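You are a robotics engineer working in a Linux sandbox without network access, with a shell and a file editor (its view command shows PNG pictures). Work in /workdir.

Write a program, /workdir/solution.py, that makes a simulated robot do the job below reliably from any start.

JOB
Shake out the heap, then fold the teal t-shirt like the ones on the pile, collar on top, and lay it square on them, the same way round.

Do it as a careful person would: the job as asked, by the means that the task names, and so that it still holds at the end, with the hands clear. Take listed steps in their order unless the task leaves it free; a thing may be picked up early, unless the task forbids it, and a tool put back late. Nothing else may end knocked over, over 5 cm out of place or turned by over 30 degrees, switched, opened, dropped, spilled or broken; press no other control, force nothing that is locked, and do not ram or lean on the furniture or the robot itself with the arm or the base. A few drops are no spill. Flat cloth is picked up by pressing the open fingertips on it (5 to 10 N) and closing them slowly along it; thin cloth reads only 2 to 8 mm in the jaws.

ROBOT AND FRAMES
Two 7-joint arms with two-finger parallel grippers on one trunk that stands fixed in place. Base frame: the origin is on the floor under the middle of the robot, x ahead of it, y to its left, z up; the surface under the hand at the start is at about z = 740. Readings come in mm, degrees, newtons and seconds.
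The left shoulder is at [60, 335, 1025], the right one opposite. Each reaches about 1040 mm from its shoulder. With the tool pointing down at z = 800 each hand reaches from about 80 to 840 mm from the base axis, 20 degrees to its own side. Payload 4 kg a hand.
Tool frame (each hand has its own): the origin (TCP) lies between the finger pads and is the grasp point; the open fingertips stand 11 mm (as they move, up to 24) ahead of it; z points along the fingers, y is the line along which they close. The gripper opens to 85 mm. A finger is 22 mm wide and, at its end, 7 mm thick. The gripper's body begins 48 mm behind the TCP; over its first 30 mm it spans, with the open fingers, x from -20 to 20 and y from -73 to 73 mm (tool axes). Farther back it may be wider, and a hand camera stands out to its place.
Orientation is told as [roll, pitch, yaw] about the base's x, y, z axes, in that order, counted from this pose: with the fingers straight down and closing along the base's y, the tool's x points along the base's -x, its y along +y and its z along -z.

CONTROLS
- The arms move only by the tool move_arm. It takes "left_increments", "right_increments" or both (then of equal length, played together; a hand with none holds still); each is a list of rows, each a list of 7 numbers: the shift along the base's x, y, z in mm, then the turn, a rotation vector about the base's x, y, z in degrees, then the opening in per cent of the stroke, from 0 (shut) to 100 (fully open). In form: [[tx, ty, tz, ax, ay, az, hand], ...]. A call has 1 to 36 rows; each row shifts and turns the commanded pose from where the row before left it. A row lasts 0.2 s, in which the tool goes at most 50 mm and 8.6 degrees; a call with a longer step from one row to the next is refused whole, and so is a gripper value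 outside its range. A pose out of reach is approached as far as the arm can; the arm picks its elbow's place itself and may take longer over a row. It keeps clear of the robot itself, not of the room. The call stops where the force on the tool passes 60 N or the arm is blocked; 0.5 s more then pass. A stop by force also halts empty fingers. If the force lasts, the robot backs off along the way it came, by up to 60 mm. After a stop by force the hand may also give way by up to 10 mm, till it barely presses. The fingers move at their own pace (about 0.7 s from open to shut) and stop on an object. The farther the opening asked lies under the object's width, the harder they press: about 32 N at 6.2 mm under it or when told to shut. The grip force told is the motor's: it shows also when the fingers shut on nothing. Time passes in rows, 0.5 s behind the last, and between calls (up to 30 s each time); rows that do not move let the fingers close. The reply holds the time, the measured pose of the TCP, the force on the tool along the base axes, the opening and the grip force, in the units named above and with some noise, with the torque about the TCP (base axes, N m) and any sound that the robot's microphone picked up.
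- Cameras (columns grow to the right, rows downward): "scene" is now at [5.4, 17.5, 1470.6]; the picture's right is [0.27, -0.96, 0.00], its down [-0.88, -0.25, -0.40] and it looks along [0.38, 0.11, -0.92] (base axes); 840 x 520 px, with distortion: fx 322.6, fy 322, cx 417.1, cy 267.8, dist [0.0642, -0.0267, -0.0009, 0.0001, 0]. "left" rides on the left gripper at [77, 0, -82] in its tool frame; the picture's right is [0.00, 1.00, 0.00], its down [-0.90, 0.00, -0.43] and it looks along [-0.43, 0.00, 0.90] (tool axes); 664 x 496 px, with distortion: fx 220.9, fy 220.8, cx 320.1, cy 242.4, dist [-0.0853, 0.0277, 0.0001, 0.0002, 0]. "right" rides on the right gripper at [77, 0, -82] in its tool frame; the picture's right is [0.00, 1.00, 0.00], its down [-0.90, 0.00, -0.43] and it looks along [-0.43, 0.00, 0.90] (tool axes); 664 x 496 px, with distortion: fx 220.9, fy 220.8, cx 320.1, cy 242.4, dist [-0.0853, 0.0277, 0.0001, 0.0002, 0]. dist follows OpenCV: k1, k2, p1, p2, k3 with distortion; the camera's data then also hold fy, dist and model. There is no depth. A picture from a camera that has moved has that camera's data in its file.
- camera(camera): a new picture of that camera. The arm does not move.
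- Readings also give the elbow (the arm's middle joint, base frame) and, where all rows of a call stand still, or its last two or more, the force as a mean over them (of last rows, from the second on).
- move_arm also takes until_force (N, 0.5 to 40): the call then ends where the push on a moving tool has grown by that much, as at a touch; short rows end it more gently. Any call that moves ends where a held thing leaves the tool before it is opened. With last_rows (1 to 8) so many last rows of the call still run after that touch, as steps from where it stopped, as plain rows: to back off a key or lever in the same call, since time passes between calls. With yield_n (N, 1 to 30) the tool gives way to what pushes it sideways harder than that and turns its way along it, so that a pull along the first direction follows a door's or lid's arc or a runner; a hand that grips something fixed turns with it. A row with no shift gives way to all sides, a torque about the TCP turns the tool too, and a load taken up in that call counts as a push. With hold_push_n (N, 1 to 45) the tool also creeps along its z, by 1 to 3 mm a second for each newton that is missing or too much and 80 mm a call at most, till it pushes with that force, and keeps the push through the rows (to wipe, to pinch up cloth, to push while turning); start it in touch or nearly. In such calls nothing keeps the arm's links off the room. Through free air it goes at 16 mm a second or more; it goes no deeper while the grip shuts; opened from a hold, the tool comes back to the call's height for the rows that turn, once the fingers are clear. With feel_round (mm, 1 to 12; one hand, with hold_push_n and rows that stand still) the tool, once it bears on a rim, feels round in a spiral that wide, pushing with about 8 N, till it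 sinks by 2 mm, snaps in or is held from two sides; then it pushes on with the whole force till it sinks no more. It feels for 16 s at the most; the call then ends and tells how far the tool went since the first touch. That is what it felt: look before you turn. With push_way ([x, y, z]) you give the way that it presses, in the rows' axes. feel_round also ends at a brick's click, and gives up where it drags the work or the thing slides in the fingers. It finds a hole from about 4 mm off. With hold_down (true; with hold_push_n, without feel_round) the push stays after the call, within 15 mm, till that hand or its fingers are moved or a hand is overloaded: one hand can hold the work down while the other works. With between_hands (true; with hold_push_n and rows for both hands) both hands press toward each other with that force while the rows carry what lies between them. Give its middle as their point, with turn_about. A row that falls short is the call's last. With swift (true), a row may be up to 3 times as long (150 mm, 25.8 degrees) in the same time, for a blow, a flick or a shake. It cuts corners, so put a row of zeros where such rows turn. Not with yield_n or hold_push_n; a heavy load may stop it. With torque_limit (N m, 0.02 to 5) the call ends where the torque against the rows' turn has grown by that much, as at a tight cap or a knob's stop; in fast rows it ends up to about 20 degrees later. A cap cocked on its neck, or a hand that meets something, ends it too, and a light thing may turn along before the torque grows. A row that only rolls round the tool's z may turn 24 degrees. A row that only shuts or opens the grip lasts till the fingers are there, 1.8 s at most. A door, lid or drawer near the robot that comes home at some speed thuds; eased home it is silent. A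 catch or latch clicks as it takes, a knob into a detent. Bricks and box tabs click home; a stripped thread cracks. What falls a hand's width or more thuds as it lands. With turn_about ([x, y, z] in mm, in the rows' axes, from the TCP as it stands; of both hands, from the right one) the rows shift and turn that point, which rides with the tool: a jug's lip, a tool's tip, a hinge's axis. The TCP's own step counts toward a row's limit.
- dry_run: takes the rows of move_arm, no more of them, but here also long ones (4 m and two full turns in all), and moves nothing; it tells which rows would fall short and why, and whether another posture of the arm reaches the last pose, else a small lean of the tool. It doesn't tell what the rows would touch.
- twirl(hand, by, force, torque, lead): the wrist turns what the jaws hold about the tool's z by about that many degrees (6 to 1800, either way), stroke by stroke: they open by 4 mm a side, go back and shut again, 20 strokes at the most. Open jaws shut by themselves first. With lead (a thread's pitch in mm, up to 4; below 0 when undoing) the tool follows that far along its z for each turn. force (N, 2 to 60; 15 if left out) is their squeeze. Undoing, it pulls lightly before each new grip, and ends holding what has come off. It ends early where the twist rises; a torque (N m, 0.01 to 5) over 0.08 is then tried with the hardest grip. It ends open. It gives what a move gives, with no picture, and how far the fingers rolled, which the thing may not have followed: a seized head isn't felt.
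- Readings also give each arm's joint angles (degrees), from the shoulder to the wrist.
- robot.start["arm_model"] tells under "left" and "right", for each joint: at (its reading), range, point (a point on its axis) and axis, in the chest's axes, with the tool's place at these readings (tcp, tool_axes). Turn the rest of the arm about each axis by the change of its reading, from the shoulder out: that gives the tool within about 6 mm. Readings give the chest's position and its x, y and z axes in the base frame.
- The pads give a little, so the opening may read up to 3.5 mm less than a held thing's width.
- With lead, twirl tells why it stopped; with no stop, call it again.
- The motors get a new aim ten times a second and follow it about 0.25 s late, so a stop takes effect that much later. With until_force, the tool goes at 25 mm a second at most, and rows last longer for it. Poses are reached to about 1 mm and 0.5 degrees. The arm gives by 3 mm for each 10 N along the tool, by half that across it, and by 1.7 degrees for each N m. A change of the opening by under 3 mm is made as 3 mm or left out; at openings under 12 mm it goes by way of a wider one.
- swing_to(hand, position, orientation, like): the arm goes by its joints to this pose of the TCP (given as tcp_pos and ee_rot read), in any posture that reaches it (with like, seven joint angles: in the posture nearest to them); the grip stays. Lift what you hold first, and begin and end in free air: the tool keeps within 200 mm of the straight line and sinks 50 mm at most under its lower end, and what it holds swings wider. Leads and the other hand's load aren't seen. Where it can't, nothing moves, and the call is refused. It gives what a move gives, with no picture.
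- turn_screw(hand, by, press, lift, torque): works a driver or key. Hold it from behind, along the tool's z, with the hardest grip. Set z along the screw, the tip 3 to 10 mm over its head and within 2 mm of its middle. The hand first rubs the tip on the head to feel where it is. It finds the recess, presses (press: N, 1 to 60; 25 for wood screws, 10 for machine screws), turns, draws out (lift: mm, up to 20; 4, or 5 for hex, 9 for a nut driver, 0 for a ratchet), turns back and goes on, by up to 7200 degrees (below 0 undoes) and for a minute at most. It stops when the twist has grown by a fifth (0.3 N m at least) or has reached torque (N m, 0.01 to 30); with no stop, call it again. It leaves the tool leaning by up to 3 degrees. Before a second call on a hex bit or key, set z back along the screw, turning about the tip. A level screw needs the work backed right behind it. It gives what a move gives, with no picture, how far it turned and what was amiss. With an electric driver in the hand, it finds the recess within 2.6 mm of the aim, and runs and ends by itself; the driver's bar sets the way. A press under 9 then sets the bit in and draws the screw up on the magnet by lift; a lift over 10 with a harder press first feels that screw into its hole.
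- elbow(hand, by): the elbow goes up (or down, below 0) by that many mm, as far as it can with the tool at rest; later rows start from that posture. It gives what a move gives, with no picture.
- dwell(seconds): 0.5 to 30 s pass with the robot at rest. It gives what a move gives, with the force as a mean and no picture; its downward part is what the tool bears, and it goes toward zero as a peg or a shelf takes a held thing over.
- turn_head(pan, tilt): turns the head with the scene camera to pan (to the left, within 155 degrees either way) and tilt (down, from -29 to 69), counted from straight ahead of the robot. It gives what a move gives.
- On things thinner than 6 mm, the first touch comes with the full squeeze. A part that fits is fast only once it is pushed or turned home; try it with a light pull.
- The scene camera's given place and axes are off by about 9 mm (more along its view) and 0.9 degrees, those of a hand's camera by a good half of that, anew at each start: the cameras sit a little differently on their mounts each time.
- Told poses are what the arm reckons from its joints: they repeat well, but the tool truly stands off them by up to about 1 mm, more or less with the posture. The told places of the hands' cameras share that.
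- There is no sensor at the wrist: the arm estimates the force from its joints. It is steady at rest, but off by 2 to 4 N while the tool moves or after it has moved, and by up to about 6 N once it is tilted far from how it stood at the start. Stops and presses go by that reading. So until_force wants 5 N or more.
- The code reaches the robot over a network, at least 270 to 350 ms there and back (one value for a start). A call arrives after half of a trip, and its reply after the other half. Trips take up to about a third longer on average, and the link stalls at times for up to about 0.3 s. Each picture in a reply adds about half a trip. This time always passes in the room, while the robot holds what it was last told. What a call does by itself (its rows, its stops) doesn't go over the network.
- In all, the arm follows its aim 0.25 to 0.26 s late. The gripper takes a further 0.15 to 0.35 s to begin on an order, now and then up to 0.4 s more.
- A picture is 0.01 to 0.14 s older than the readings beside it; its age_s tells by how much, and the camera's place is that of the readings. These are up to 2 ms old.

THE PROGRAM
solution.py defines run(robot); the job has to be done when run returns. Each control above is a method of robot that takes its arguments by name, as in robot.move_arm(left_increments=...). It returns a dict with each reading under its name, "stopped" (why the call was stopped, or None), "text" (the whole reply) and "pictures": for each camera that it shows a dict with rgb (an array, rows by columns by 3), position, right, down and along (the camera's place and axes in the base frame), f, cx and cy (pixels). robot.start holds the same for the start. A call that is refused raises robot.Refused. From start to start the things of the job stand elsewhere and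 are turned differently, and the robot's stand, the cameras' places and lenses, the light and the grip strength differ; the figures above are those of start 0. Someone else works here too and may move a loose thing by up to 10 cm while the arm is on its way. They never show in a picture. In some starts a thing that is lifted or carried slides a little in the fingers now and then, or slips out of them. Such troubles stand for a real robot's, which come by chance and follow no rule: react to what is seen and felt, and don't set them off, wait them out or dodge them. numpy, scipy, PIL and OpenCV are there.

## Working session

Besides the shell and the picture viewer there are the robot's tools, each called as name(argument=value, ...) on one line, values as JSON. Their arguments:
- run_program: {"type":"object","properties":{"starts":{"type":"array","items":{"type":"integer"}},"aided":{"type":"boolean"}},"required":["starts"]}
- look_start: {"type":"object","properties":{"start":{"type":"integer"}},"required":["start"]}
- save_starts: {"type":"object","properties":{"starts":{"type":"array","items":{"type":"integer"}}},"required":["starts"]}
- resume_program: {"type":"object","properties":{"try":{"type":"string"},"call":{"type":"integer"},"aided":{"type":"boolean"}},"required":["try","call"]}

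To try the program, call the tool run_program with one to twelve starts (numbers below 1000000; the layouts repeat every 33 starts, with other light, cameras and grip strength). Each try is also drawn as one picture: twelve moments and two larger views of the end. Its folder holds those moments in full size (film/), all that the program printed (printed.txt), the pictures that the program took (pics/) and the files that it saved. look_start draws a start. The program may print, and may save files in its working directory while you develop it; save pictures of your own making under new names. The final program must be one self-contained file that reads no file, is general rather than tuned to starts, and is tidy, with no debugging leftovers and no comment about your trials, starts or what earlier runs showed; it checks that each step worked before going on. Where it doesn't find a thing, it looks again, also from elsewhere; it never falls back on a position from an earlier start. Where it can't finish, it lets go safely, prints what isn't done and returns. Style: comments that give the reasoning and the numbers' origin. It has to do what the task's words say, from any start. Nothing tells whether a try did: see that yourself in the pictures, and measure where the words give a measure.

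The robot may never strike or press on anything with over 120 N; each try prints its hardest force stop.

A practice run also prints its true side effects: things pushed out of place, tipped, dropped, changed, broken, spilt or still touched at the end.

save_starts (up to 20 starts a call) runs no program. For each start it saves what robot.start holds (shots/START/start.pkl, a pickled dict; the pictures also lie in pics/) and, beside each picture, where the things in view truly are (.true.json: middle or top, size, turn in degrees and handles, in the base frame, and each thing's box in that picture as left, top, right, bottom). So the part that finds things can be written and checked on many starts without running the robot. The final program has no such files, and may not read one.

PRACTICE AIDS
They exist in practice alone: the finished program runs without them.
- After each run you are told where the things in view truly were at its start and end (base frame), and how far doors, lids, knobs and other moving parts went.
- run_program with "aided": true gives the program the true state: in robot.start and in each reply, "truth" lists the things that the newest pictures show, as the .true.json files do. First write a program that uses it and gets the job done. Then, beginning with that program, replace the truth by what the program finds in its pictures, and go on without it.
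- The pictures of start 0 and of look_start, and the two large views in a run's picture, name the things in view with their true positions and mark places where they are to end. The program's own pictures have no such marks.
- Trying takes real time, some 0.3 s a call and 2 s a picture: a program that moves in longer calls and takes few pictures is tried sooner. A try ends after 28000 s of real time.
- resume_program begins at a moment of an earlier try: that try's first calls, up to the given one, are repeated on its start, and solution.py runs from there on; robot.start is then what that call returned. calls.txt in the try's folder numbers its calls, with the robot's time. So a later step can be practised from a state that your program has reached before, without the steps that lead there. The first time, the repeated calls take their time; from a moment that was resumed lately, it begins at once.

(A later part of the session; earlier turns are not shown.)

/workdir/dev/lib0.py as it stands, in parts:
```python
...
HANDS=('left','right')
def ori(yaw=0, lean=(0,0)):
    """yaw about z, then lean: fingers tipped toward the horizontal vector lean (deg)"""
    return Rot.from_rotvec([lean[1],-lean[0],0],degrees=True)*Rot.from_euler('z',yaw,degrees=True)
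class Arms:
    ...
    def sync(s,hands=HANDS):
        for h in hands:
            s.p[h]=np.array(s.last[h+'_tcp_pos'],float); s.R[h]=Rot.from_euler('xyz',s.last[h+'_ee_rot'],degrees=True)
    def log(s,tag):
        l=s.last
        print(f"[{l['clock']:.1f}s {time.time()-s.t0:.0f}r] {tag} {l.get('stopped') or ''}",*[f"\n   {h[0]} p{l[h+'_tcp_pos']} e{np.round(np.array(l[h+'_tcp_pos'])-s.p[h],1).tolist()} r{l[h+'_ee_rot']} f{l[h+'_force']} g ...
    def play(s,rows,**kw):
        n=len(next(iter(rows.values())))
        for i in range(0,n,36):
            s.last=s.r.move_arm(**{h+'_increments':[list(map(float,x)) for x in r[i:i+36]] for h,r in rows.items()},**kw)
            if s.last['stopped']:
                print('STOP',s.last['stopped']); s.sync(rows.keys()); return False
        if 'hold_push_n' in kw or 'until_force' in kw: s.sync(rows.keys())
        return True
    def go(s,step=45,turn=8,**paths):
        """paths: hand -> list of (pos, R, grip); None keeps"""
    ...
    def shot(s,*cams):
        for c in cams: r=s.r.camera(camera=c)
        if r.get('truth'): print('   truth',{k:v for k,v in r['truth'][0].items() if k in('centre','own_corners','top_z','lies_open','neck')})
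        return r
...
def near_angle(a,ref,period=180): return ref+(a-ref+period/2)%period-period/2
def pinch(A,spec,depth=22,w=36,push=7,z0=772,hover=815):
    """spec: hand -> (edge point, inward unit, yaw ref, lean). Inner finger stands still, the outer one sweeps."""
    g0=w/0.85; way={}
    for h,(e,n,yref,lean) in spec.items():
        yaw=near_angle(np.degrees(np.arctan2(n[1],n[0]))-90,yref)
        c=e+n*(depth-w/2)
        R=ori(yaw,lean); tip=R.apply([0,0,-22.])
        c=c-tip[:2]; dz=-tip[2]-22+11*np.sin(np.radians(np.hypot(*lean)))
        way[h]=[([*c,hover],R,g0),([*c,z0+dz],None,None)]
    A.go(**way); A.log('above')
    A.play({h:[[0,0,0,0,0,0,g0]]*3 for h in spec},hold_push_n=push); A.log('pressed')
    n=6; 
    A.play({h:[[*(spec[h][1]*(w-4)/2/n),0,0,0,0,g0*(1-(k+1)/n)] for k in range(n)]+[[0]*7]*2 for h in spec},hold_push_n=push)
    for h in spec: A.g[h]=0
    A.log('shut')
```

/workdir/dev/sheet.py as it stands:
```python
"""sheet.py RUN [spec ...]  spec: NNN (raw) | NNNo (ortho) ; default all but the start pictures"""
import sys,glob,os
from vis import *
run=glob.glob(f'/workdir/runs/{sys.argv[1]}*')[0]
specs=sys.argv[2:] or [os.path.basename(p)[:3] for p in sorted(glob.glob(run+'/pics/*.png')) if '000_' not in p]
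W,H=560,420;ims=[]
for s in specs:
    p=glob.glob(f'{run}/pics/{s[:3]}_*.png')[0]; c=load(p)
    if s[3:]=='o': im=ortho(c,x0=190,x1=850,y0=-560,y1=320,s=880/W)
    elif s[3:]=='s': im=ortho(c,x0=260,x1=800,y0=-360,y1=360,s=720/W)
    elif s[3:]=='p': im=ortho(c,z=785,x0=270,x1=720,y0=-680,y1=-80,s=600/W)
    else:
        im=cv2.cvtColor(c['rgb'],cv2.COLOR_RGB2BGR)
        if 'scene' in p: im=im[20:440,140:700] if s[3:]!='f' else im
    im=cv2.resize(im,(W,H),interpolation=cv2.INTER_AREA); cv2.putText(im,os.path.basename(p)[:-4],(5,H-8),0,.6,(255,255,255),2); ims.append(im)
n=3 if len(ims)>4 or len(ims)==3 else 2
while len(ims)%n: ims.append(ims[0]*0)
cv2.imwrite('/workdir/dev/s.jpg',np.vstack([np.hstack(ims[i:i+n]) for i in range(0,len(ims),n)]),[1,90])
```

run_program(starts=[0,29], aided=true)

```text
start 0: the program ran to its end; ended at 32 s after 18 calls; force stops 0; side effects: none; picture: runs/007_start0/film.png
truly, at the start (base frame, mm): teal t-shirt middle [502.0, 25.0, 742.0], its own corners (two of the hem, then the upper outer ends) [[279.0, 202.0, 742.0], [263.0, -131.0, 742.0], [605.0, -233.0, 743.0], [629.0, 271.0, 743.0]], the middle of its top edge [705.0, 15.0, 742.0], 100% lying open; folded pink t-shirt middle [537.0, -399.0, 771.0], turned -76.0 degrees; folded yellow t-shirt middle [539.0, -401.0, 750.0], turned -78.0 degrees
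truly, at the end (base frame, mm): teal t-shirt middle [474.0, 30.0, 743.0], its own corners (two of the hem, then the upper outer ends) [[700.0, 193.0, 742.0], [701.0, -131.0, 742.0], [365.0, -216.0, 752.0], [365.0, 274.0, 752.0]], the middle of its top edge [281.0, 29.0, 742.0], 100% lying open; folded pink t-shirt middle [537.0, -399.0, 771.0], turned -76.0 degrees; folded yellow t-shirt middle [539.0, -401.0, 750.0], turned -78.0 degrees; potato middle [400.0, 720.0, 1076.0], turned 8.0 degrees
0, 29.0, 1035.0], 'top_z': 1193.0, 'own_corners': [[580.0, 191.0, 809.0], [579.0, -133.0, 811.0], [605.0, -204.0, 1160.0], [605.0, 263.0, 1157.0]], 'lies_open': 0.15, 'neck': [602.0, 29.0, 1155.0]}
[16.5s 56r] shaken  
   l p[557.4, 209.9, 1195.4] e[-2.6, -0.6, -4.6] r[-26.7, -13.8, 65.1] f[0.0, 0.2, 1.1] gap4.1 gf4.1 j[10, 7, -11, 79, 13, 66, 95] 
   r p[556.6, -150.3, 1196.0] e[-3.4, 0.2, -4.0] r[26.7, -13.8, -65.6] f[1.7, 0.5, -1.9] gap4.4 gf3.5 j[3, 13, -33, 74, 25, 71, 81]
   truth {'centre': [575.0, 29.0, 1036.0], 'top_z': 1198.0, 'own_corners': [[567.0, 192.0, 809.0], [567.0, -133.0, 811.0], [603.0, -205.0, 1160.0], [604.0, 264.0, 1157.0]], 'lies_open': 0.14, 'neck': [600.0, 29.0, 1157.0]}
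[21.9s 83r] half  
   l p[557.3, 210.1, 925.3] e[-2.7, -0.4, -4.7] r[-8.5, -5.1, 62.1] f[0.2, -0.3, 0.1] gap2.7 gf32.0 j[9, 28, -10, 94, 10, 49, 95] 
   r p[557.3, -150.0, 926.3] e[-2.7, 0.5, -3.7] r[8.5, -5.0, -62.5] f[1.3, 1.5, -0.7] gap2.7 gf31.4 j[2, 34, -33, 90, 28, 55, 74]
   truth {'centre': [637.0, 29.0, 808.0], 'top_z': 911.0, 'own_corners': [[778.0, 185.0, 741.0], [773.0, -131.0, 741.0], [589.0, -210.0, 886.0], [585.0, 271.0, 881.0]], 'lies_open': 0.7, 'neck': [496.0, 29.0, 885.0]}
[25.9s 122r] down  
   l p[347.4, 210.2, 768.4] e[-2.6, -0.3, -3.6] r[0.3, -0.2, 61.7] f[0.7, -0.1, 1.9] gap2.7 gf31.1 j[17, 33, -7, 131, 14, 17, 82] 
   r p[347.3, -150.7, 768.9] e[-2.7, -0.2, -3.1] r[-0.2, -0.6, -62.3] f[0.2, 1.6, 0.4] gap2.7 gf32.1 j[16, 36, -23, 126, 36, 24, 50]
   truth {'centre': [474.0, 30.0, 743.0], 'top_z': 779.0, 'own_corners': [[700.0, 193.0, 742.0], [701.0, -131.0, 742.0], [384.0, -202.0, 761.0], [382.0, 263.0, 762.0]], 'lies_open': 0.98, 'neck': [283.0, 29.0, 747.0]}
[29.1s 136r] released  
   l p[342.5, 210.3, 855.6] e[-2.5, -0.2, -4.4] r[0.3, -0.2, 61.8] f[-0.4, -0.1, -0.4] gap25.5 gf0.1 j[13, 19, -12, 127, 7, 35, 87] 
   r p[342.4, -150.9, 856.2] e[-2.6, -0.4, -3.8] r[-0.3, -0.4, -62.2] f[0.4, 0.8, -1.8] gap25.8 gf0.1 j[5, 25, -36, 122, 24, 40, 61]
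[31.5s 138r] clear  
   l p[398.1, 330.8, 1045.0] e[-1.9, 0.8, -5.0] r[0.5, 0.0, -0.5] f[0.0, 0.1, 0.1] gap38.8 gf0.0 j[-48, 10, -57, 100, 10, 74, 170] 
   r p[398.3, -324.0, 1049.1] e[-1.7, 6.0, -0.9] r[-0.6, -1.0, 0.2] f[-1.1, 1.3, -1.2] gap38.1 gf0.0 j[-60, 34, -98, 100, 35, 86, 138]
   truth {'centre': [474.0, 30.0, 743.0], 'top_z': 759.0, 'own_corners': [[700.0, 193.0, 742.0], [701.0, -131.0, 742.0], [365.0, -216.0, 752.0], [365.0, 274.0, 752.0]], 'lies_open': 1.0, 'neck': [281.0, 29.0, 742.0]}

start 29: the program ran to its end; ended at 33 s after 18 calls; force stops 0; side effects: none; picture: runs/007_start29/film.png
truly, at the start (base frame, mm): teal t-shirt middle [497.0, 72.0, 742.0], its own corners (two of the hem, then the upper outer ends) [[304.0, 282.0, 742.0], [237.0, -44.0, 742.0], [559.0, -197.0, 743.0], [657.0, 297.0, 741.0]], the middle of its top edge [696.0, 32.0, 742.0], 100% lying open; folded pink t-shirt middle [515.0, -367.0, 771.0], turned -82.0 degrees; folded yellow t-shirt middle [517.0, -371.0, 750.0], turned -84.0 degrees
truly, at the end (base frame, mm): teal t-shirt middle [542.0, -143.0, 755.0], its own corners (two of the hem, then the upper outer ends) [[446.0, -118.0, 742.0], [680.0, -186.0, 752.0], [398.0, -176.0, 764.0], [564.0, -102.0, 741.0]], the middle of its top edge [490.0, -51.0, 742.0], 34% lying open; folded pink t-shirt middle [515.0, -367.0, 771.0], turned -82.0 degrees; folded yellow t-shirt middle [517.0, -371.0, 750.0], turned -84.0 degrees
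186.0, 'own_corners': [[449.0, -103.0, 742.0], [629.0, -144.0, 819.0], [622.0, -171.0, 1181.0], [544.0, -70.0, 754.0]], 'lies_open': 0.13, 'neck': [567.0, -52.0, 1015.0]}
[17.1s 75r] shaken  
   l p[558.2, 210.7, 1196.0] e[-1.8, -0.4, -4.0] r[-26.5, -13.4, 64.9] f[0.2, -1.7, -0.2] gap0.0 gf14.8 j[-4, 9, -28, 78, 16, 67, 93] 
   r p[557.9, -150.6, 1195.7] e[-2.1, 0.5, -4.3] r[26.9, -14.1, -65.8] f[0.2, -0.3, -0.6] gap2.9 gf27.8 j[16, 11, -15, 75, 19, 69, 84]
   truth {'centre': [568.0, -143.0, 923.0], 'top_z': 1184.0, 'own_corners': [[463.0, -119.0, 742.0], [635.0, -182.0, 817.0], [620.0, -182.0, 1170.0], [561.0, -93.0, 751.0]], 'lies_open': 0.13, 'neck': [529.0, -65.0, 1010.0]}
[21.7s 105r] half  
   l p[558.0, 210.9, 926.1] e[-2.0, -0.2, -3.9] r[-8.3, -4.8, 62.3] f[1.3, -0.7, 1.2] gap0.0 gf15.1 j[-2, 30, -26, 93, 21, 52, 86] 
   r p[557.7, -150.5, 926.1] e[-2.3, 0.6, -3.9] r[8.7, -5.1, -62.5] f[1.0, -1.5, 1.4] gap2.9 gf28.2 j[12, 31, -16, 90, 16, 52, 84]
   truth {'centre': [686.0, -151.0, 780.0], 'top_z': 910.0, 'own_corners': [[550.0, -138.0, 742.0], [829.0, -177.0, 746.0], [608.0, -173.0, 877.0], [662.0, -112.0, 741.0]], 'lies_open': 0.24, 'neck': [632.0, -87.0, 757.0]}
[25.8s 133r] down  
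   l p[348.2, 210.7, 767.8] e[-1.8, -0.4, -4.2] r[0.6, 0.2, 61.7] f[-0.9, -0.1, 0.9] gap0.0 gf15.0 j[10, 34, -17, 130, 29, 19, 67] 
   r p[349.0, -149.8, 769.8] e[-1.0, 1.3, -2.2] r[-0.1, -0.5, -62.1] f[1.2, -1.5, 7.1] gap2.9 gf28.2 j[24, 35, -12, 126, 20, 21, 66]
   truth {'centre': [541.0, -143.0, 755.0], 'top_z': 800.0, 'own_corners': [[446.0, -118.0, 742.0], [679.0, -186.0, 752.0], [393.0, -167.0, 768.0], [564.0, -102.0, 741.0]], 'lies_open': 0.34, 'neck': [488.0, -53.0, 742.0]}
[29.8s 147r] released  
   l p[343.8, 210.8, 856.0] e[-1.2, -0.3, -4.0] r[0.5, 0.1, 61.8] f[0.8, -1.9, 0.4] gap25.9 gf0.1 j[-1, 21, -30, 126, 18, 37, 77] 
   r p[343.1, -150.9, 856.5] e[-1.9, 0.2, -3.5] r[0.0, -0.5, -62.1] f[0.2, -2.2, -0.4] gap25.7 gf0.1 j[17, 22, -20, 122, 13, 38, 72]
[32.5s 149r] clear  
   l p[399.0, 329.5, 1046.4] e[-1.0, -0.5, -3.6] r[0.4, 0.3, -0.3] f[-0.3, -0.5, 1.4] gap37.9 gf0.1 j[-61, 25, -86, 99, 26, 80, 150] 
   r p[398.2, -330.0, 1046.2] e[-1.8, 0.0, -3.8] r[0.0, -0.4, 0.0] f[0.0, 0.4, -0.8] gap38.9 gf0.0 j[-62, 23, -86, 100, 24, 79, 152]
   truth {'centre': [542.0, -143.0, 755.0], 'top_z': 799.0, 'own_corners': [[446.0, -118.0, 742.0], [680.0, -186.0, 752.0], [398.0, -176.0, 764.0], [564.0, -102.0, 741.0]], 'lies_open': 0.34, 'neck': [490.0, -51.0, 742.0]}
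```

```bash
cd /workdir; d=$(ls -d runs/* | tail -2|head -1); tail -1 $d/calls.txt; head -22 $d/printed.txt; cd dev; python3 sheet.py $(basename $d)
```

```text
18 31.9 s camera
[5.8s 4r] above  
   l p[657.1, 204.8, 771.8] e[0.2, -0.8, -0.2] r[-0.2, -0.1, 115.3] f[0.3, 0.8, -0.6] gap35.7 gf0.1 j[12, 56, 0, 68, 0, 56, 53] 
   r p[639.2, -169.9, 772.3] e[0.0, 0.3, 0.3] r[-0.2, -0.2, -120.7] f[1.1, 1.1, -2.2] gap36.4 gf0.1 j[6, 57, -19, 70, 19, 56, 32]
[7.2s 8r] pressed  
   l p[657.8, 204.8, 765.4] e[0.0, 0.0, 0.0] r[-0.2, 0.0, 115.2] f[-1.1, 1.2, 3.8] gap36.0 gf0.5 j[12, 57, 0, 68, 0, 55, 53] 
   r p[639.8, -169.5, 765.0] e[0.0, 0.0, 0.0] r[-0.1, -0.1, -120.6] f[0.6, 0.6, 4.5] gap36.7 gf0.7 j[6, 58, -19, 70, 19, 56, 32]
[9.6s 17r] shut  
   l p[645.6, 198.9, 766.5] e[0.0, 0.0, 0.0] r[-0.5, 0.2, 115.5] f[2.4, 1.6, 6.6] gap4.4 gf4.9 j[12, 55, 0, 71, 0, 53, 52] 
   r p[628.5, -161.6, 766.2] e[0.0, 0.0, 0.0] r[0.2, 0.4, -120.5] f[2.4, 0.4, 6.7] gap4.4 gf5.1 j[7, 56, -19, 73, 19, 53, 30]
[10.8s 25r] up  
   l p[643.6, 198.7, 802.7] e[-2.0, -0.2, -3.8] r[-0.2, 0.0, 115.4] f[0.3, 0.7, 0.1] gap4.1 gf4.7 j[12, 52, 0, 70, 0, 57, 52] 
   r p[625.6, -161.5, 801.3] e[-2.9, 0.1, -4.9] r[-0.1, 0.2, -120.5] f[1.6, 1.2, -1.4] gap4.4 gf3.7 j[7, 53, -20, 72, 18, 58, 31]
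[13.5s 44r] hang  
   l p[557.1, 209.6, 1195.2] e[-2.9, -0.9, -4.8] r[-26.6, -13.8, 65.0] f[1.4, 1.1, -0.2] gap4.1 gf3.9 j[10, 7, -10, 79, 13, 66, 95] 
   r p[556.2, -150.4, 1195.9] e[-3.8, 0.1, -4.1] r[26.8, -13.9, -65.5] f[-0.9, 0.1, -1.2] gap4.4 gf3.6 j[3, 13, -34, 74, 25, 71, 81]
   truth {'centre': [576.0, 29.0, 1035.0], 'top_z': 1193.0, 'own_corners': [[580.0, 191.0, 809.0], [579.0, -133.0, 811.0], [605.0, -204.0, 1160.0], [605.0, 263.0, 1157.0]], 'lies_open': 0.15, 'neck': [602.0, 29.0, 1155.0]}
[16.5s 56r] shaken  
   l p[557.4, 209.9, 1195.4] e[-2.6, -0.6, -4.6] r[-26.7, -13.8, 65.1] f[0.0, 0.2, 1.1] gap4.1 gf4.1 j[10, 7, -11, 79, 13, 66, 95] 
   r p[556.6, -150.3, 1196.0] e[-3.4, 0.2, -4.0] r[26.7, -13.8, -65.6] f[1.7, 0.5, -1.9] gap4.4 gf3.5 j[3, 13, -33, 74, 25, 71, 81]
   truth {'centre': [575.0, 29.0, 1036.0], 'top_z': 1198.0, 'own_corners': [[567.0, 192.0, 809.0], [567.0, -133.0, 811.0], [603.0, -205.0, 1160.0], [604.0, 264.0, 1157.0]], 'lies_open': 0.14, 'neck': [600.0, 29.0, 1157.0]}
[21.9s 83r] half  
   l p[557.3, 210.1, 925.3] e[-2.7, -0.4, -4.7] r[-8.5, -5.1, 62.1] f[0.2, -0.3, 0.1] gap2.7 gf32.0 j[9, 28, -10, 94, 10, 49, 95] 
```

View /workdir/dev/s.jpg

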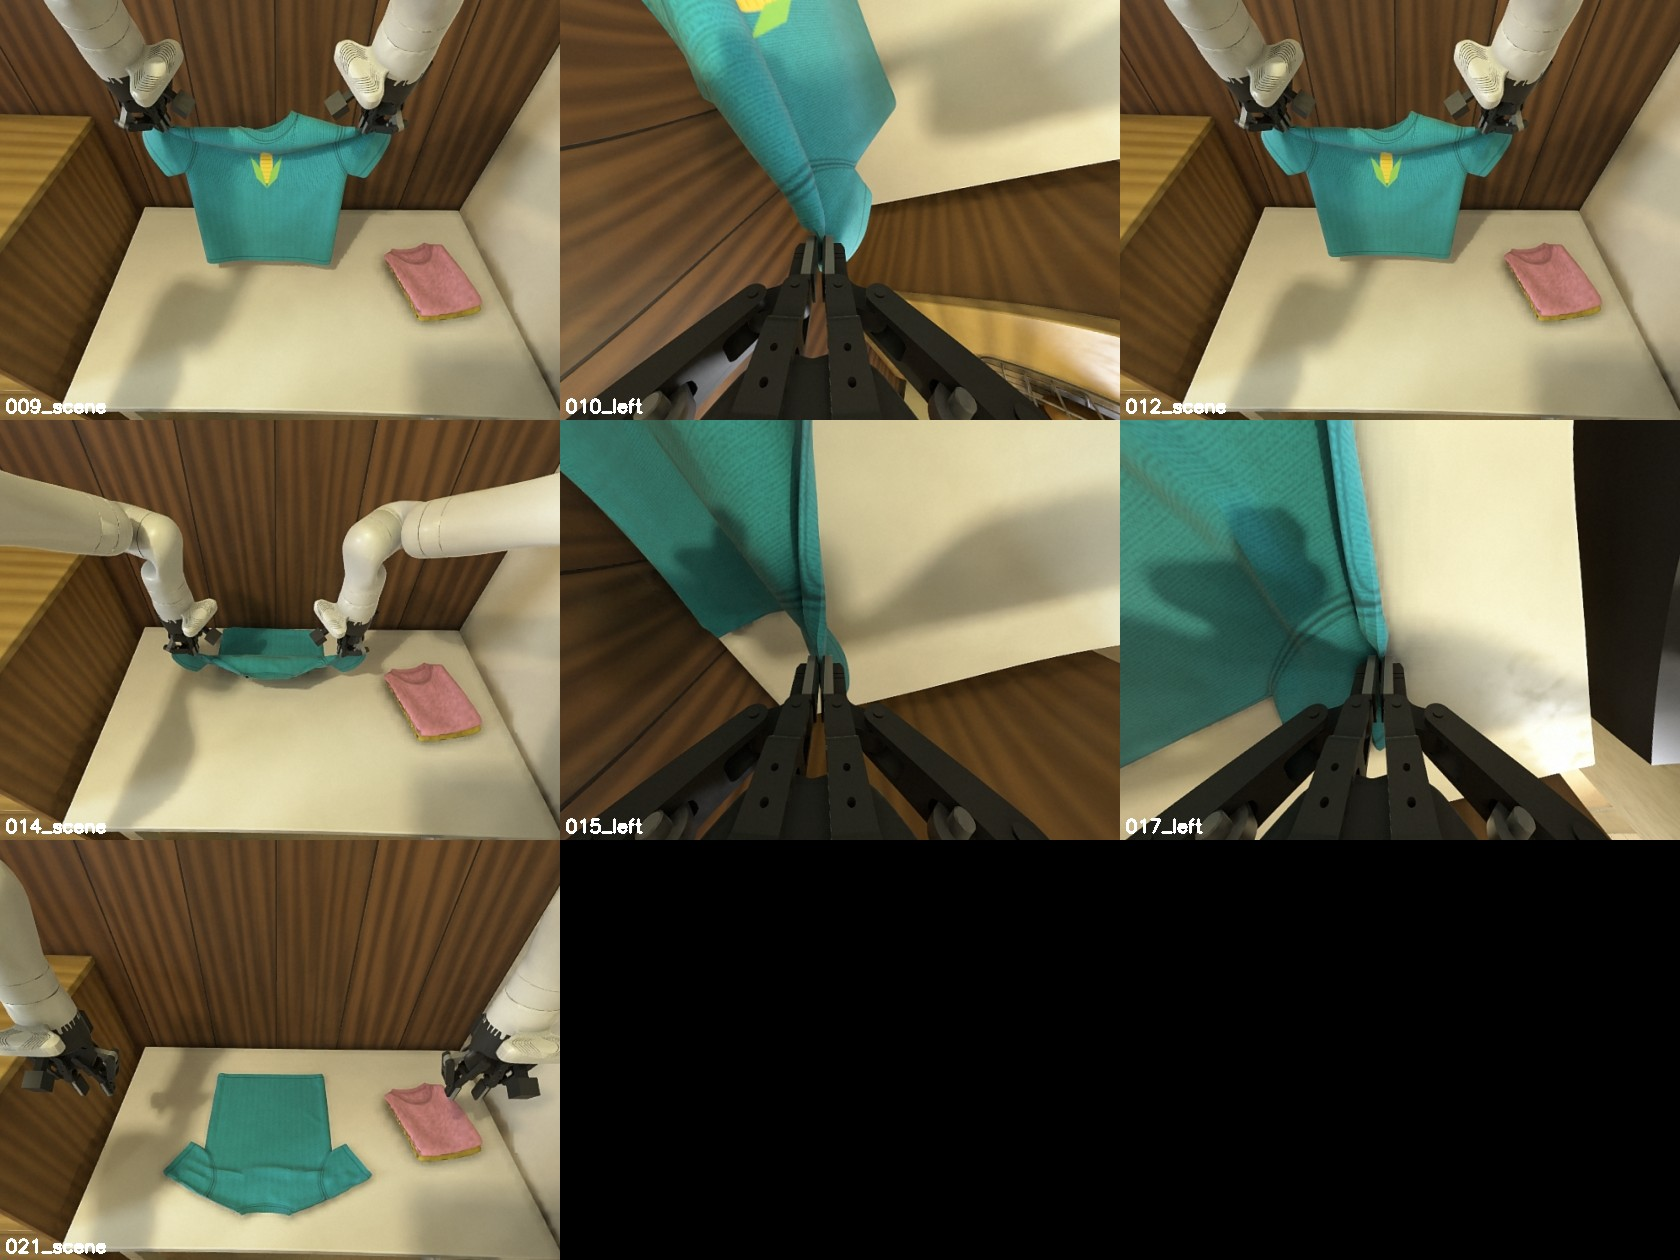

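```bash
cd /workdir; d=runs/007_start29; head -17 $d/printed.txt; cat $d/calls.txt | head -8; cd dev; python3 sheet.py 007_start29 009 010 012 021
```

```text
[5.9s 4r] above  
   l p[677.2, 227.4, 771.4] e[-0.8, -0.3, -0.6] r[0.0, -0.2, 106.5] f[-0.6, -0.3, 2.4] gap36.5 gf0.0 j[3, 60, -15, 63, 15, 60, 55] 
   r p[602.6, -141.4, 771.4] e[-0.0, -0.5, -0.6] r[0.2, 0.0, -129.4] f[0.3, -0.4, 0.0] gap36.0 gf0.2 j[18, 52, -3, 78, 3, 50, 29]
[7.4s 8r] pressed  
   l p[676.9, 227.7, 767.8] e[0.0, 0.0, 0.0] r[0.0, -0.2, 106.5] f[-0.2, 0.2, 2.2] gap36.5 gf0.0 j[3, 60, -15, 63, 15, 59, 55] 
   r p[602.9, -141.4, 765.6] e[0.0, 0.0, 0.0] r[0.2, 0.1, -129.4] f[-0.6, -1.2, 4.1] gap36.0 gf0.8 j[18, 53, -3, 78, 3, 49, 29]
[9.8s 19r] shut  
   l p[663.3, 223.3, 766.0] e[0.0, 0.0, 0.0] r[-0.4, -0.1, 106.6] f[1.6, 1.3, 6.4] gap0.0 gf15.2 j[3, 58, -15, 67, 15, 56, 54] 
   r p[592.1, -131.9, 766.6] e[0.0, 0.0, 0.0] r[0.2, 0.5, -129.6] f[1.7, -2.9, 6.7] gap3.6 gf27.7 j[19, 52, -3, 80, 3, 48, 28]
[11.1s 27r] up  
   l p[660.5, 222.8, 801.4] e[-2.8, -0.5, -4.6] r[-0.1, -0.1, 106.5] f[0.6, -1.0, 1.5] gap0.0 gf15.0 j[3, 55, -15, 66, 15, 60, 54] 
   r p[589.3, -131.9, 803.3] e[-2.8, 0.0, -3.3] r[-0.1, 0.2, -129.5] f[0.5, -1.5, -0.9] gap3.1 gf27.7 j[18, 49, -3, 79, 3, 52, 28]
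[14.1s 55r] hang  
   l p[558.6, 211.6, 1195.8] e[-1.4, 0.5, -4.2] r[-26.6, -13.4, 65.2] f[0.9, -2.0, -0.1] gap0.0 gf14.9 j[-4, 9, -28, 78, 16, 67, 93] 
   r p[557.9, -150.4, 1196.2] e[-2.1, 0.7, -3.8] r[26.9, -14.1, -65.8] f[0.3, 0.2, -1.1] gap3.1 gf27.7 j[17, 11, -15, 75, 19, 69, 84]
   truth {'centre': [561.0, -138.0, 925.0], 'top_z': 1186.0, 'own_corners': [[449.0, -103.0, 742.0], [629.0, -144.0, 819.0], [622.0, -171.0, 1181.0], [544.0, -70.0, 754.0]], 'lies_open': 0.13, 'neck': [567.0, -52.0, 1015.0]}
[17.1s 75r] shaken  
1 1.4 s turn_head
2 5.9 s move_arm
3 7.4 s move_arm
4 9.8 s move_arm
5 11.1 s move_arm
6 14.1 s move_arm
7 14.4 s camera
8 14.9 s camera
```

View /workdir/dev/s.jpg

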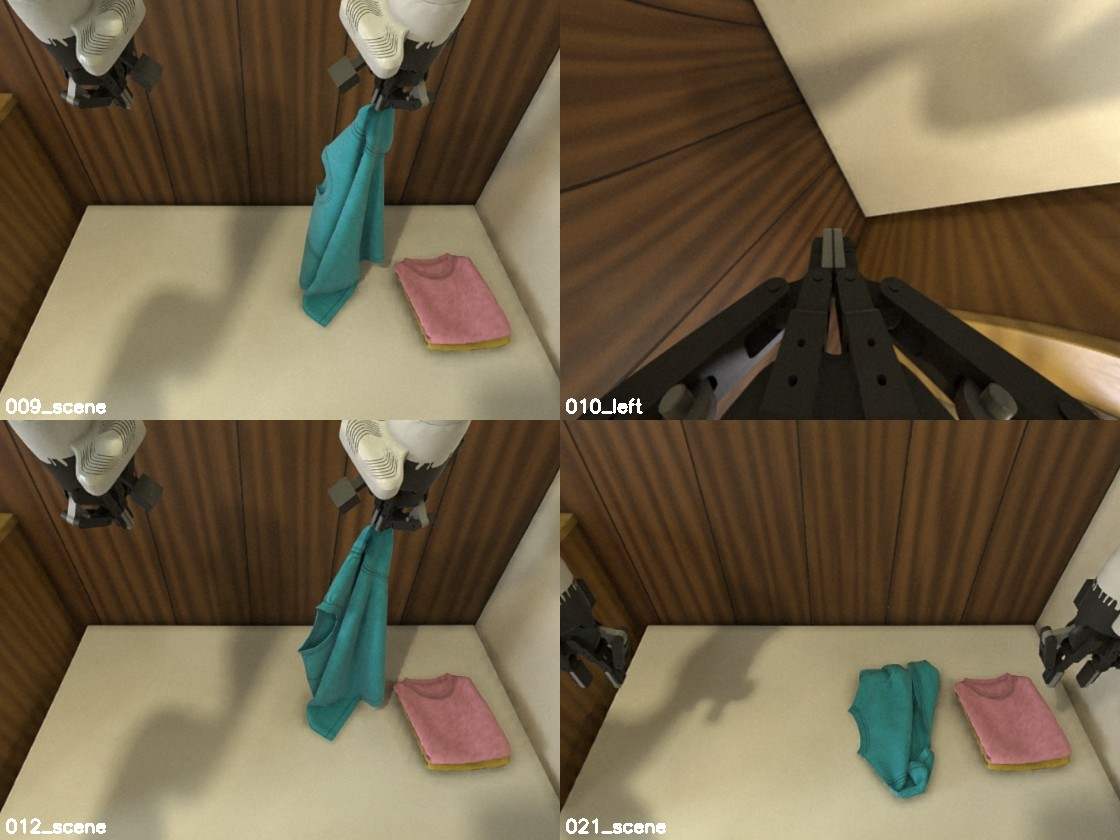

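```bash
cd /workdir/dev; python3 - <<'E'
s=open('lib0.py').read()
s=s[:s.index('def pinch')]
s+='''def pinch(A,spec,depth=22,w=36,push=7,z0=769,hover=815):
    """spec: hand -> (edge point, inward unit, yaw ref, lean[, depth]). Inner finger stands still, the outer one sweeps."""
    g0=w/0.85; way={}; A.sync()
    for h,(e,n,yref,lean,*d) in spec.items():
        yaw=near_angle(np.degrees(np.arctan2(n[1],n[0]))-90,yref)
        c=np.array(e)+np.array(n)*((d[0] if d else depth)-w/2)
        R=ori(yaw,lean); tip=R.apply([0,0,-22.])
        c=c-tip[:2]; dz=-tip[2]-22+11*np.sin(np.radians(np.hypot(*lean)))
        way[h]=[([*c,hover],R,g0),([*c,z0+dz],None,None)]
    A.go(**way); A.log('above')
    for k in range(3):
        A.play({h:[[0,0,0,0,0,0,g0]]*4 for h in spec},hold_push_n=push); A.log('pressed')
        if min(A.last[h+'_force'][2] for h in spec)>push*0.65: break
    n=6
    A.play({h:[[*(np.array(spec[h][1])*(w-4)/2/n),0,0,0,0,g0*(1-(k+1)/n)] for k in range(n)]+[[0]*7]*2 for h in spec},hold_push_n=push)
    for h in spec: A.g[h]=0
    A.log('shut')
    return all(A.last[h+'_finger_gap']>1 for h in spec)
def park(A,x=400,y=330,z=1050):
    A.sync(); A.go(left=[([x,y,z],ori(0),45)],right=[([x,-y,z],ori(0),45)])
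'''
open('lib0.py','w').write(s)
E
cat > e4.py <<'E'
def side(A,s,yc,vf,zend):
    t=A.shot('scene')['truth'][0]; c=np.array(t['own_corners'])[:,:2]
    hem=c[:2][np.argmax(s*c[:2,1])]; tip=c[2:][np.argmax(s*c[2:,1])]
    far,near=('left','right') if s>0 else ('right','left')
    n=np.array([0,-s]); 
    A.go(**{far:[([hem[0]-40,hem[1],900],ori(0),45)]})
    A.go(**{near:[([tip[0],tip[1],860],ori(0),45)]})
    if not pinch(A,{far:(hem+[-18,0],n,0,(0,0),22),near:(tip+[4,0],n,0,(0,0),28)}): return
    yf=yc+s*vf; path={}
    for h in HANDS:
        p=A.p[h].copy(); rho=s*(p[1]-yf)
        path[h]=[([p[0],yf+s*rho*np.cos(f),769+(zend-769)*f/np.pi+0.75*rho*np.sin(f)],None,0) for f in np.radians(np.arange(15,181,15))]
    A.go(**{h:p[:6] for h,p in path.items()}); A.log('apex'); A.shot('scene',far)
    A.go(**{h:p[6:] for h,p in path.items()}); A.log('over'); A.shot(far,near)
    A.go(step=15,**{h:[(None,None,28),(None,None,28),(A.p[h]+[0,-s*15,15],None,28),(A.p[h]+[0,-s*20,70],None,28)] for h in HANDS}); A.log('released')
    A.go(**{near:[([400,-s*330,1000],ori(0),45)],far:[(A.p[far]+[0,0,100],ori(0),45)]})
    park(A)
def run(robot):
    A=Arms(robot)
    side(A,1,30,88,776)
    side(A,-1,30,88,780)
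    A.shot('scene')
E
cat lib0.py e4.py > ../solution.py
```

```text
(no output)
```

resume_program(try="007_start0", call=18, aided=true)

```text
start 0: the program ran to its end; ended at 94 s after 31 calls; force stops 0; side effects: none; picture: runs/008_start0/film.png
truly, at the start (base frame, mm): teal t-shirt middle [502.0, 25.0, 742.0], its own corners (two of the hem, then the upper outer ends) [[279.0, 202.0, 742.0], [263.0, -131.0, 742.0], [605.0, -233.0, 743.0], [629.0, 271.0, 743.0]], the middle of its top edge [705.0, 15.0, 742.0], 100% lying open; folded pink t-shirt middle [537.0, -399.0, 771.0], turned -76.0 degrees; folded yellow t-shirt middle [539.0, -401.0, 750.0], turned -78.0 degrees
truly, at the end (base frame, mm): teal t-shirt middle [477.0, 29.0, 747.0], its own corners (two of the hem, then the upper outer ends) [[701.0, 48.0, 751.0], [701.0, 1.0, 756.0], [371.0, 83.0, 763.0], [370.0, -15.0, 757.0]], the middle of its top edge [280.0, 29.0, 742.0], 49% lying open; folded pink t-shirt middle [537.0, -399.0, 771.0], turned -76.0 degrees; folded yellow t-shirt middle [539.0, -401.0, 750.0], turned -78.0 degrees; potato middle [400.0, 720.0, 1076.0], turned 8.0 degrees
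0, 744.0], 'top_z': 760.0, 'own_corners': [[698.0, 51.0, 751.0], [703.0, -128.0, 742.0], [364.0, -213.0, 752.0], [367.0, -34.0, 754.0]], 'lies_open': 0.75, 'neck': [279.0, 31.0, 742.0]}
[74.2s 79r] above  
   l p[366.5, -204.3, 767.9] e[-1.5, -1.3, -1.1] r[0.0, 0.0, -0.3] f[0.2, -0.3, 0.5] gap35.7 gf0.0 j[44, 63, -36, 65, 36, 62, 99] 
   r p[685.3, -124.0, 769.2] e[0.3, 0.0, 0.2] r[-0.1, 0.0, -0.1] f[0.9, 1.8, -1.0] gap35.7 gf0.1 j[0, 74, -58, 51, 57, 77, 137]
[75.8s 85r] pressed  
   l p[367.1, -204.7, 765.1] e[0.0, 0.0, 0.0] r[0.1, -0.1, -0.2] f[-0.4, 1.1, 7.4] gap36.0 gf1.5 j[45, 63, -36, 65, 36, 62, 99] 
   r p[685.8, -122.9, 764.6] e[0.0, 0.0, 0.0] r[0.3, -0.2, -0.1] f[0.8, 1.4, 6.4] gap36.0 gf1.3 j[0, 74, -58, 52, 57, 76, 137]
[78.2s 96r] shut  
   l p[367.5, -190.6, 766.3] e[0.0, 0.0, 0.0] r[-0.3, -0.3, -0.3] f[0.6, -0.9, 6.3] gap2.7 gf25.7 j[43, 62, -36, 69, 36, 60, 98] 
   r p[686.9, -108.5, 766.2] e[0.0, 0.0, 0.0] r[-0.1, -0.4, -0.1] f[0.2, -2.2, 7.8] gap2.4 gf31.3 j[2, 75, -57, 50, 57, 77, 136]
[80.3s 104r] apex  
   l p[366.9, -55.2, 870.0] e[-0.6, 2.8, -4.0] r[0.0, -0.2, -0.2] f[0.1, -0.2, 0.2] gap2.7 gf25.4 j[27, 42, -42, 91, 32, 59, 102] 
   r p[685.3, -57.4, 806.1] e[-1.6, 0.6, -6.3] r[-0.2, -0.1, 0.0] f[0.4, 1.0, -1.0] gap2.4 gf32.1 j[10, 74, -57, 40, 54, 83, 137]
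   truth {'centre': [477.0, 10.0, 753.0], 'top_z': 855.0, 'own_corners': [[701.0, 48.0, 751.0], [701.0, -58.0, 790.0], [365.0, -56.0, 854.0], [370.0, -37.0, 754.0]], 'lies_open': 0.57, 'neck': [280.0, 29.0, 742.0]}
[83.2s 118r] over  
   l p[367.1, 77.2, 775.8] e[-0.4, 2.6, -4.2] r[0.0, -0.2, -0.2] f[0.7, 0.4, 0.9] gap2.7 gf25.3 j[15, 42, -35, 115, 42, 36, 102] 
   r p[685.1, -6.1, 774.7] e[-1.8, 1.4, -5.3] r[0.1, 0.0, 0.0] f[0.6, 0.5, -0.1] gap2.4 gf31.5 j[17, 78, -55, 31, 54, 83, 138]
   truth {'centre': [477.0, 29.0, 747.0], 'top_z': 768.0, 'own_corners': [[701.0, 48.0, 751.0], [701.0, -7.0, 758.0], [365.0, 77.0, 760.0], [370.0, -13.0, 757.0]], 'lies_open': 0.48, 'neck': [280.0, 29.0, 742.0]}
[87.2s 133r] released  
   l p[367.1, 97.1, 846.2] e[-0.4, 2.5, -3.8] r[0.1, -0.2, -0.3] f[0.7, 0.8, -0.1] gap24.1 gf0.0 j[6, 34, -44, 114, 34, 45, 110] 
   r p[685.2, 13.0, 844.9] e[-1.7, 0.5, -5.1] r[0.1, 0.0, 0.0] f[1.0, 2.1, -1.4] gap23.5 gf0.1 j[22, 76, -54, 19, 52, 93, 142]
   truth {'centre': [477.0, 29.0, 747.0], 'top_z': 764.0, 'own_corners': [[701.0, 48.0, 751.0], [701.0, 1.0, 756.0], [371.0, 83.0, 763.0], [370.0, -15.0, 757.0]], 'lies_open': 0.49, 'neck': [280.0, 29.0, 742.0]}
```

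```bash
cd /workdir; d=$(ls -d runs/* | tail -1); tail -1 $d/calls.txt; head -28 $d/printed.txt; cd dev; python3 sheet.py $(basename $d)
```

```text
49 93.9 s camera
   truth {'centre': [474.0, 30.0, 743.0], 'top_z': 759.0, 'own_corners': [[700.0, 193.0, 742.0], [701.0, -131.0, 742.0], [365.0, -216.0, 752.0], [365.0, 274.0, 752.0]], 'lies_open': 1.0, 'neck': [281.0, 29.0, 742.0]}
[43.1s 11r] above  
   l p[681.7, 189.2, 768.1] e[-0.3, 0.2, -0.9] r[-0.2, 0.0, 0.4] f[0.3, 0.5, 0.6] gap35.7 gf0.0 j[-2, 66, -38, 59, 37, 66, 147] 
   r p[367.8, 264.1, 767.9] e[-1.2, 0.1, -1.1] r[0.2, 0.1, -0.2] f[1.1, 0.3, -0.5] gap34.7 gf0.0 j[47, 73, -52, 48, 51, 76, 96]
[44.7s 17r] pressed  
   l p[682.3, 189.2, 764.9] e[0.0, 0.0, 0.0] r[-0.5, -0.2, 0.3] f[-1.1, 1.4, 7.5] gap36.0 gf1.3 j[-2, 66, -38, 59, 37, 65, 147] 
   r p[368.4, 265.4, 765.3] e[0.0, 0.0, 0.0] r[0.1, 0.0, -0.3] f[0.2, -1.1, 7.2] gap35.4 gf1.8 j[47, 74, -52, 47, 51, 76, 96]
[47.6s 30r] shut  
   l p[683.3, 173.5, 766.3] e[0.0, 0.0, 0.0] r[-0.4, 0.1, 0.3] f[0.0, 2.0, 7.1] gap2.4 gf31.5 j[0, 66, -37, 57, 37, 67, 147] 
   r p[368.5, 251.2, 766.4] e[0.0, 0.0, 0.0] r[0.3, -0.1, 0.0] f[-0.2, 4.0, 6.3] gap2.7 gf31.5 j[45, 72, -52, 52, 51, 74, 95]
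[50.4s 40r] apex  
   l p[681.9, 118.7, 808.8] e[-1.4, 0.7, -5.3] r[-0.4, 0.4, 0.3] f[-0.8, 0.5, -0.8] gap2.4 gf32.1 j[6, 65, -38, 50, 35, 74, 145] 
   r p[367.6, 115.5, 866.2] e[-0.9, -2.5, -6.2] r[-0.1, 0.1, 0.1] f[0.2, 0.8, -0.9] gap2.7 gf32.2 j[27, 54, -57, 80, 46, 71, 92]
   truth {'centre': [475.0, 17.0, 752.0], 'top_z': 854.0, 'own_corners': [[699.0, 119.0, 788.0], [703.0, -129.0, 742.0], [365.0, -214.0, 752.0], [367.0, 116.0, 852.0]], 'lies_open': 0.83, 'neck': [281.0, 31.0, 742.0]}
[54.2s 53r] over  
   l p[682.1, 62.5, 771.4] e[-1.2, 0.0, -4.6] r[-0.4, 0.0, 0.3] f[-0.5, 0.7, 0.9] gap2.4 gf31.7 j[12, 70, -36, 45, 36, 73, 142] 
   r p[368.1, -17.3, 770.3] e[-0.4, -2.1, -5.7] r[-0.1, 0.1, 0.1] f[0.4, 1.8, 0.1] gap2.7 gf31.7 j[13, 54, -52, 106, 56, 50, 86]
   truth {'centre': [475.0, -4.0, 745.0], 'top_z': 766.0, 'own_corners': [[699.0, 63.0, 751.0], [703.0, -129.0, 742.0], [365.0, -214.0, 752.0], [367.0, -17.0, 756.0]], 'lies_open': 0.75, 'neck': [280.0, 31.0, 742.0]}
[58.9s 66r] released  
   l p[681.6, 42.7, 840.5] e[-1.7, 0.2, -5.5] r[-0.4, 0.0, 0.3] f[0.8, 0.6, -0.3] gap23.5 gf0.0 j[15, 67, -37, 37, 34, 82, 143] 
   r p[367.9, -38.2, 840.5] e[-0.6, -3.0, -5.5] r[-0.1, 0.1, 0.1] f[0.5, 1.4, -0.8] gap23.5 gf0.2 j[7, 47, -60, 106, 48, 57, 93]
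STOP stopped in row 8 (right hand): the arm was blocked (upper arm on something outside); the commanded pose is now the measured one
   truth {'centre': [475.0, -2.0, 744.0], 'top_z': 760.0, 'own_corners': [[698.0, 51.0, 751.0], [703.0, -128.0, 742.0], [364.0, -213.0, 752.0], [367.0, -34.0, 754.0]], 'lies_open': 0.75, 'neck': [279.0, 31.0, 742.0]}
[74.2s 79r] above  
   l p[366.5, -204.3, 767.9] e[-1.5, -1.3, -1.1] r[0.0, 0.0, -0.3] f[0.2, -0.3, 0.5] gap35.7 gf0.0 j[44, 63, -36, 65, 36, 62, 99] 
   r p[685.3, -124.0, 769.2] e[0.3, 0.0, 0.2] r[-0.1, 0.0, -0.1] f[0.9, 1.8, -1.0] gap35.7 gf0.1 j[0, 74, -58, 51, 57, 77, 137]
[75.8s 85r] pressed  
   l p[367.1, -204.7, 765.1] e[0.0, 0.0, 0.0] r[0.1, -0.1, -0.2] f[-0.4, 1.1, 7.4] gap36.0 gf1.5 j[45, 63, -36, 65, 36, 62, 99] 
```

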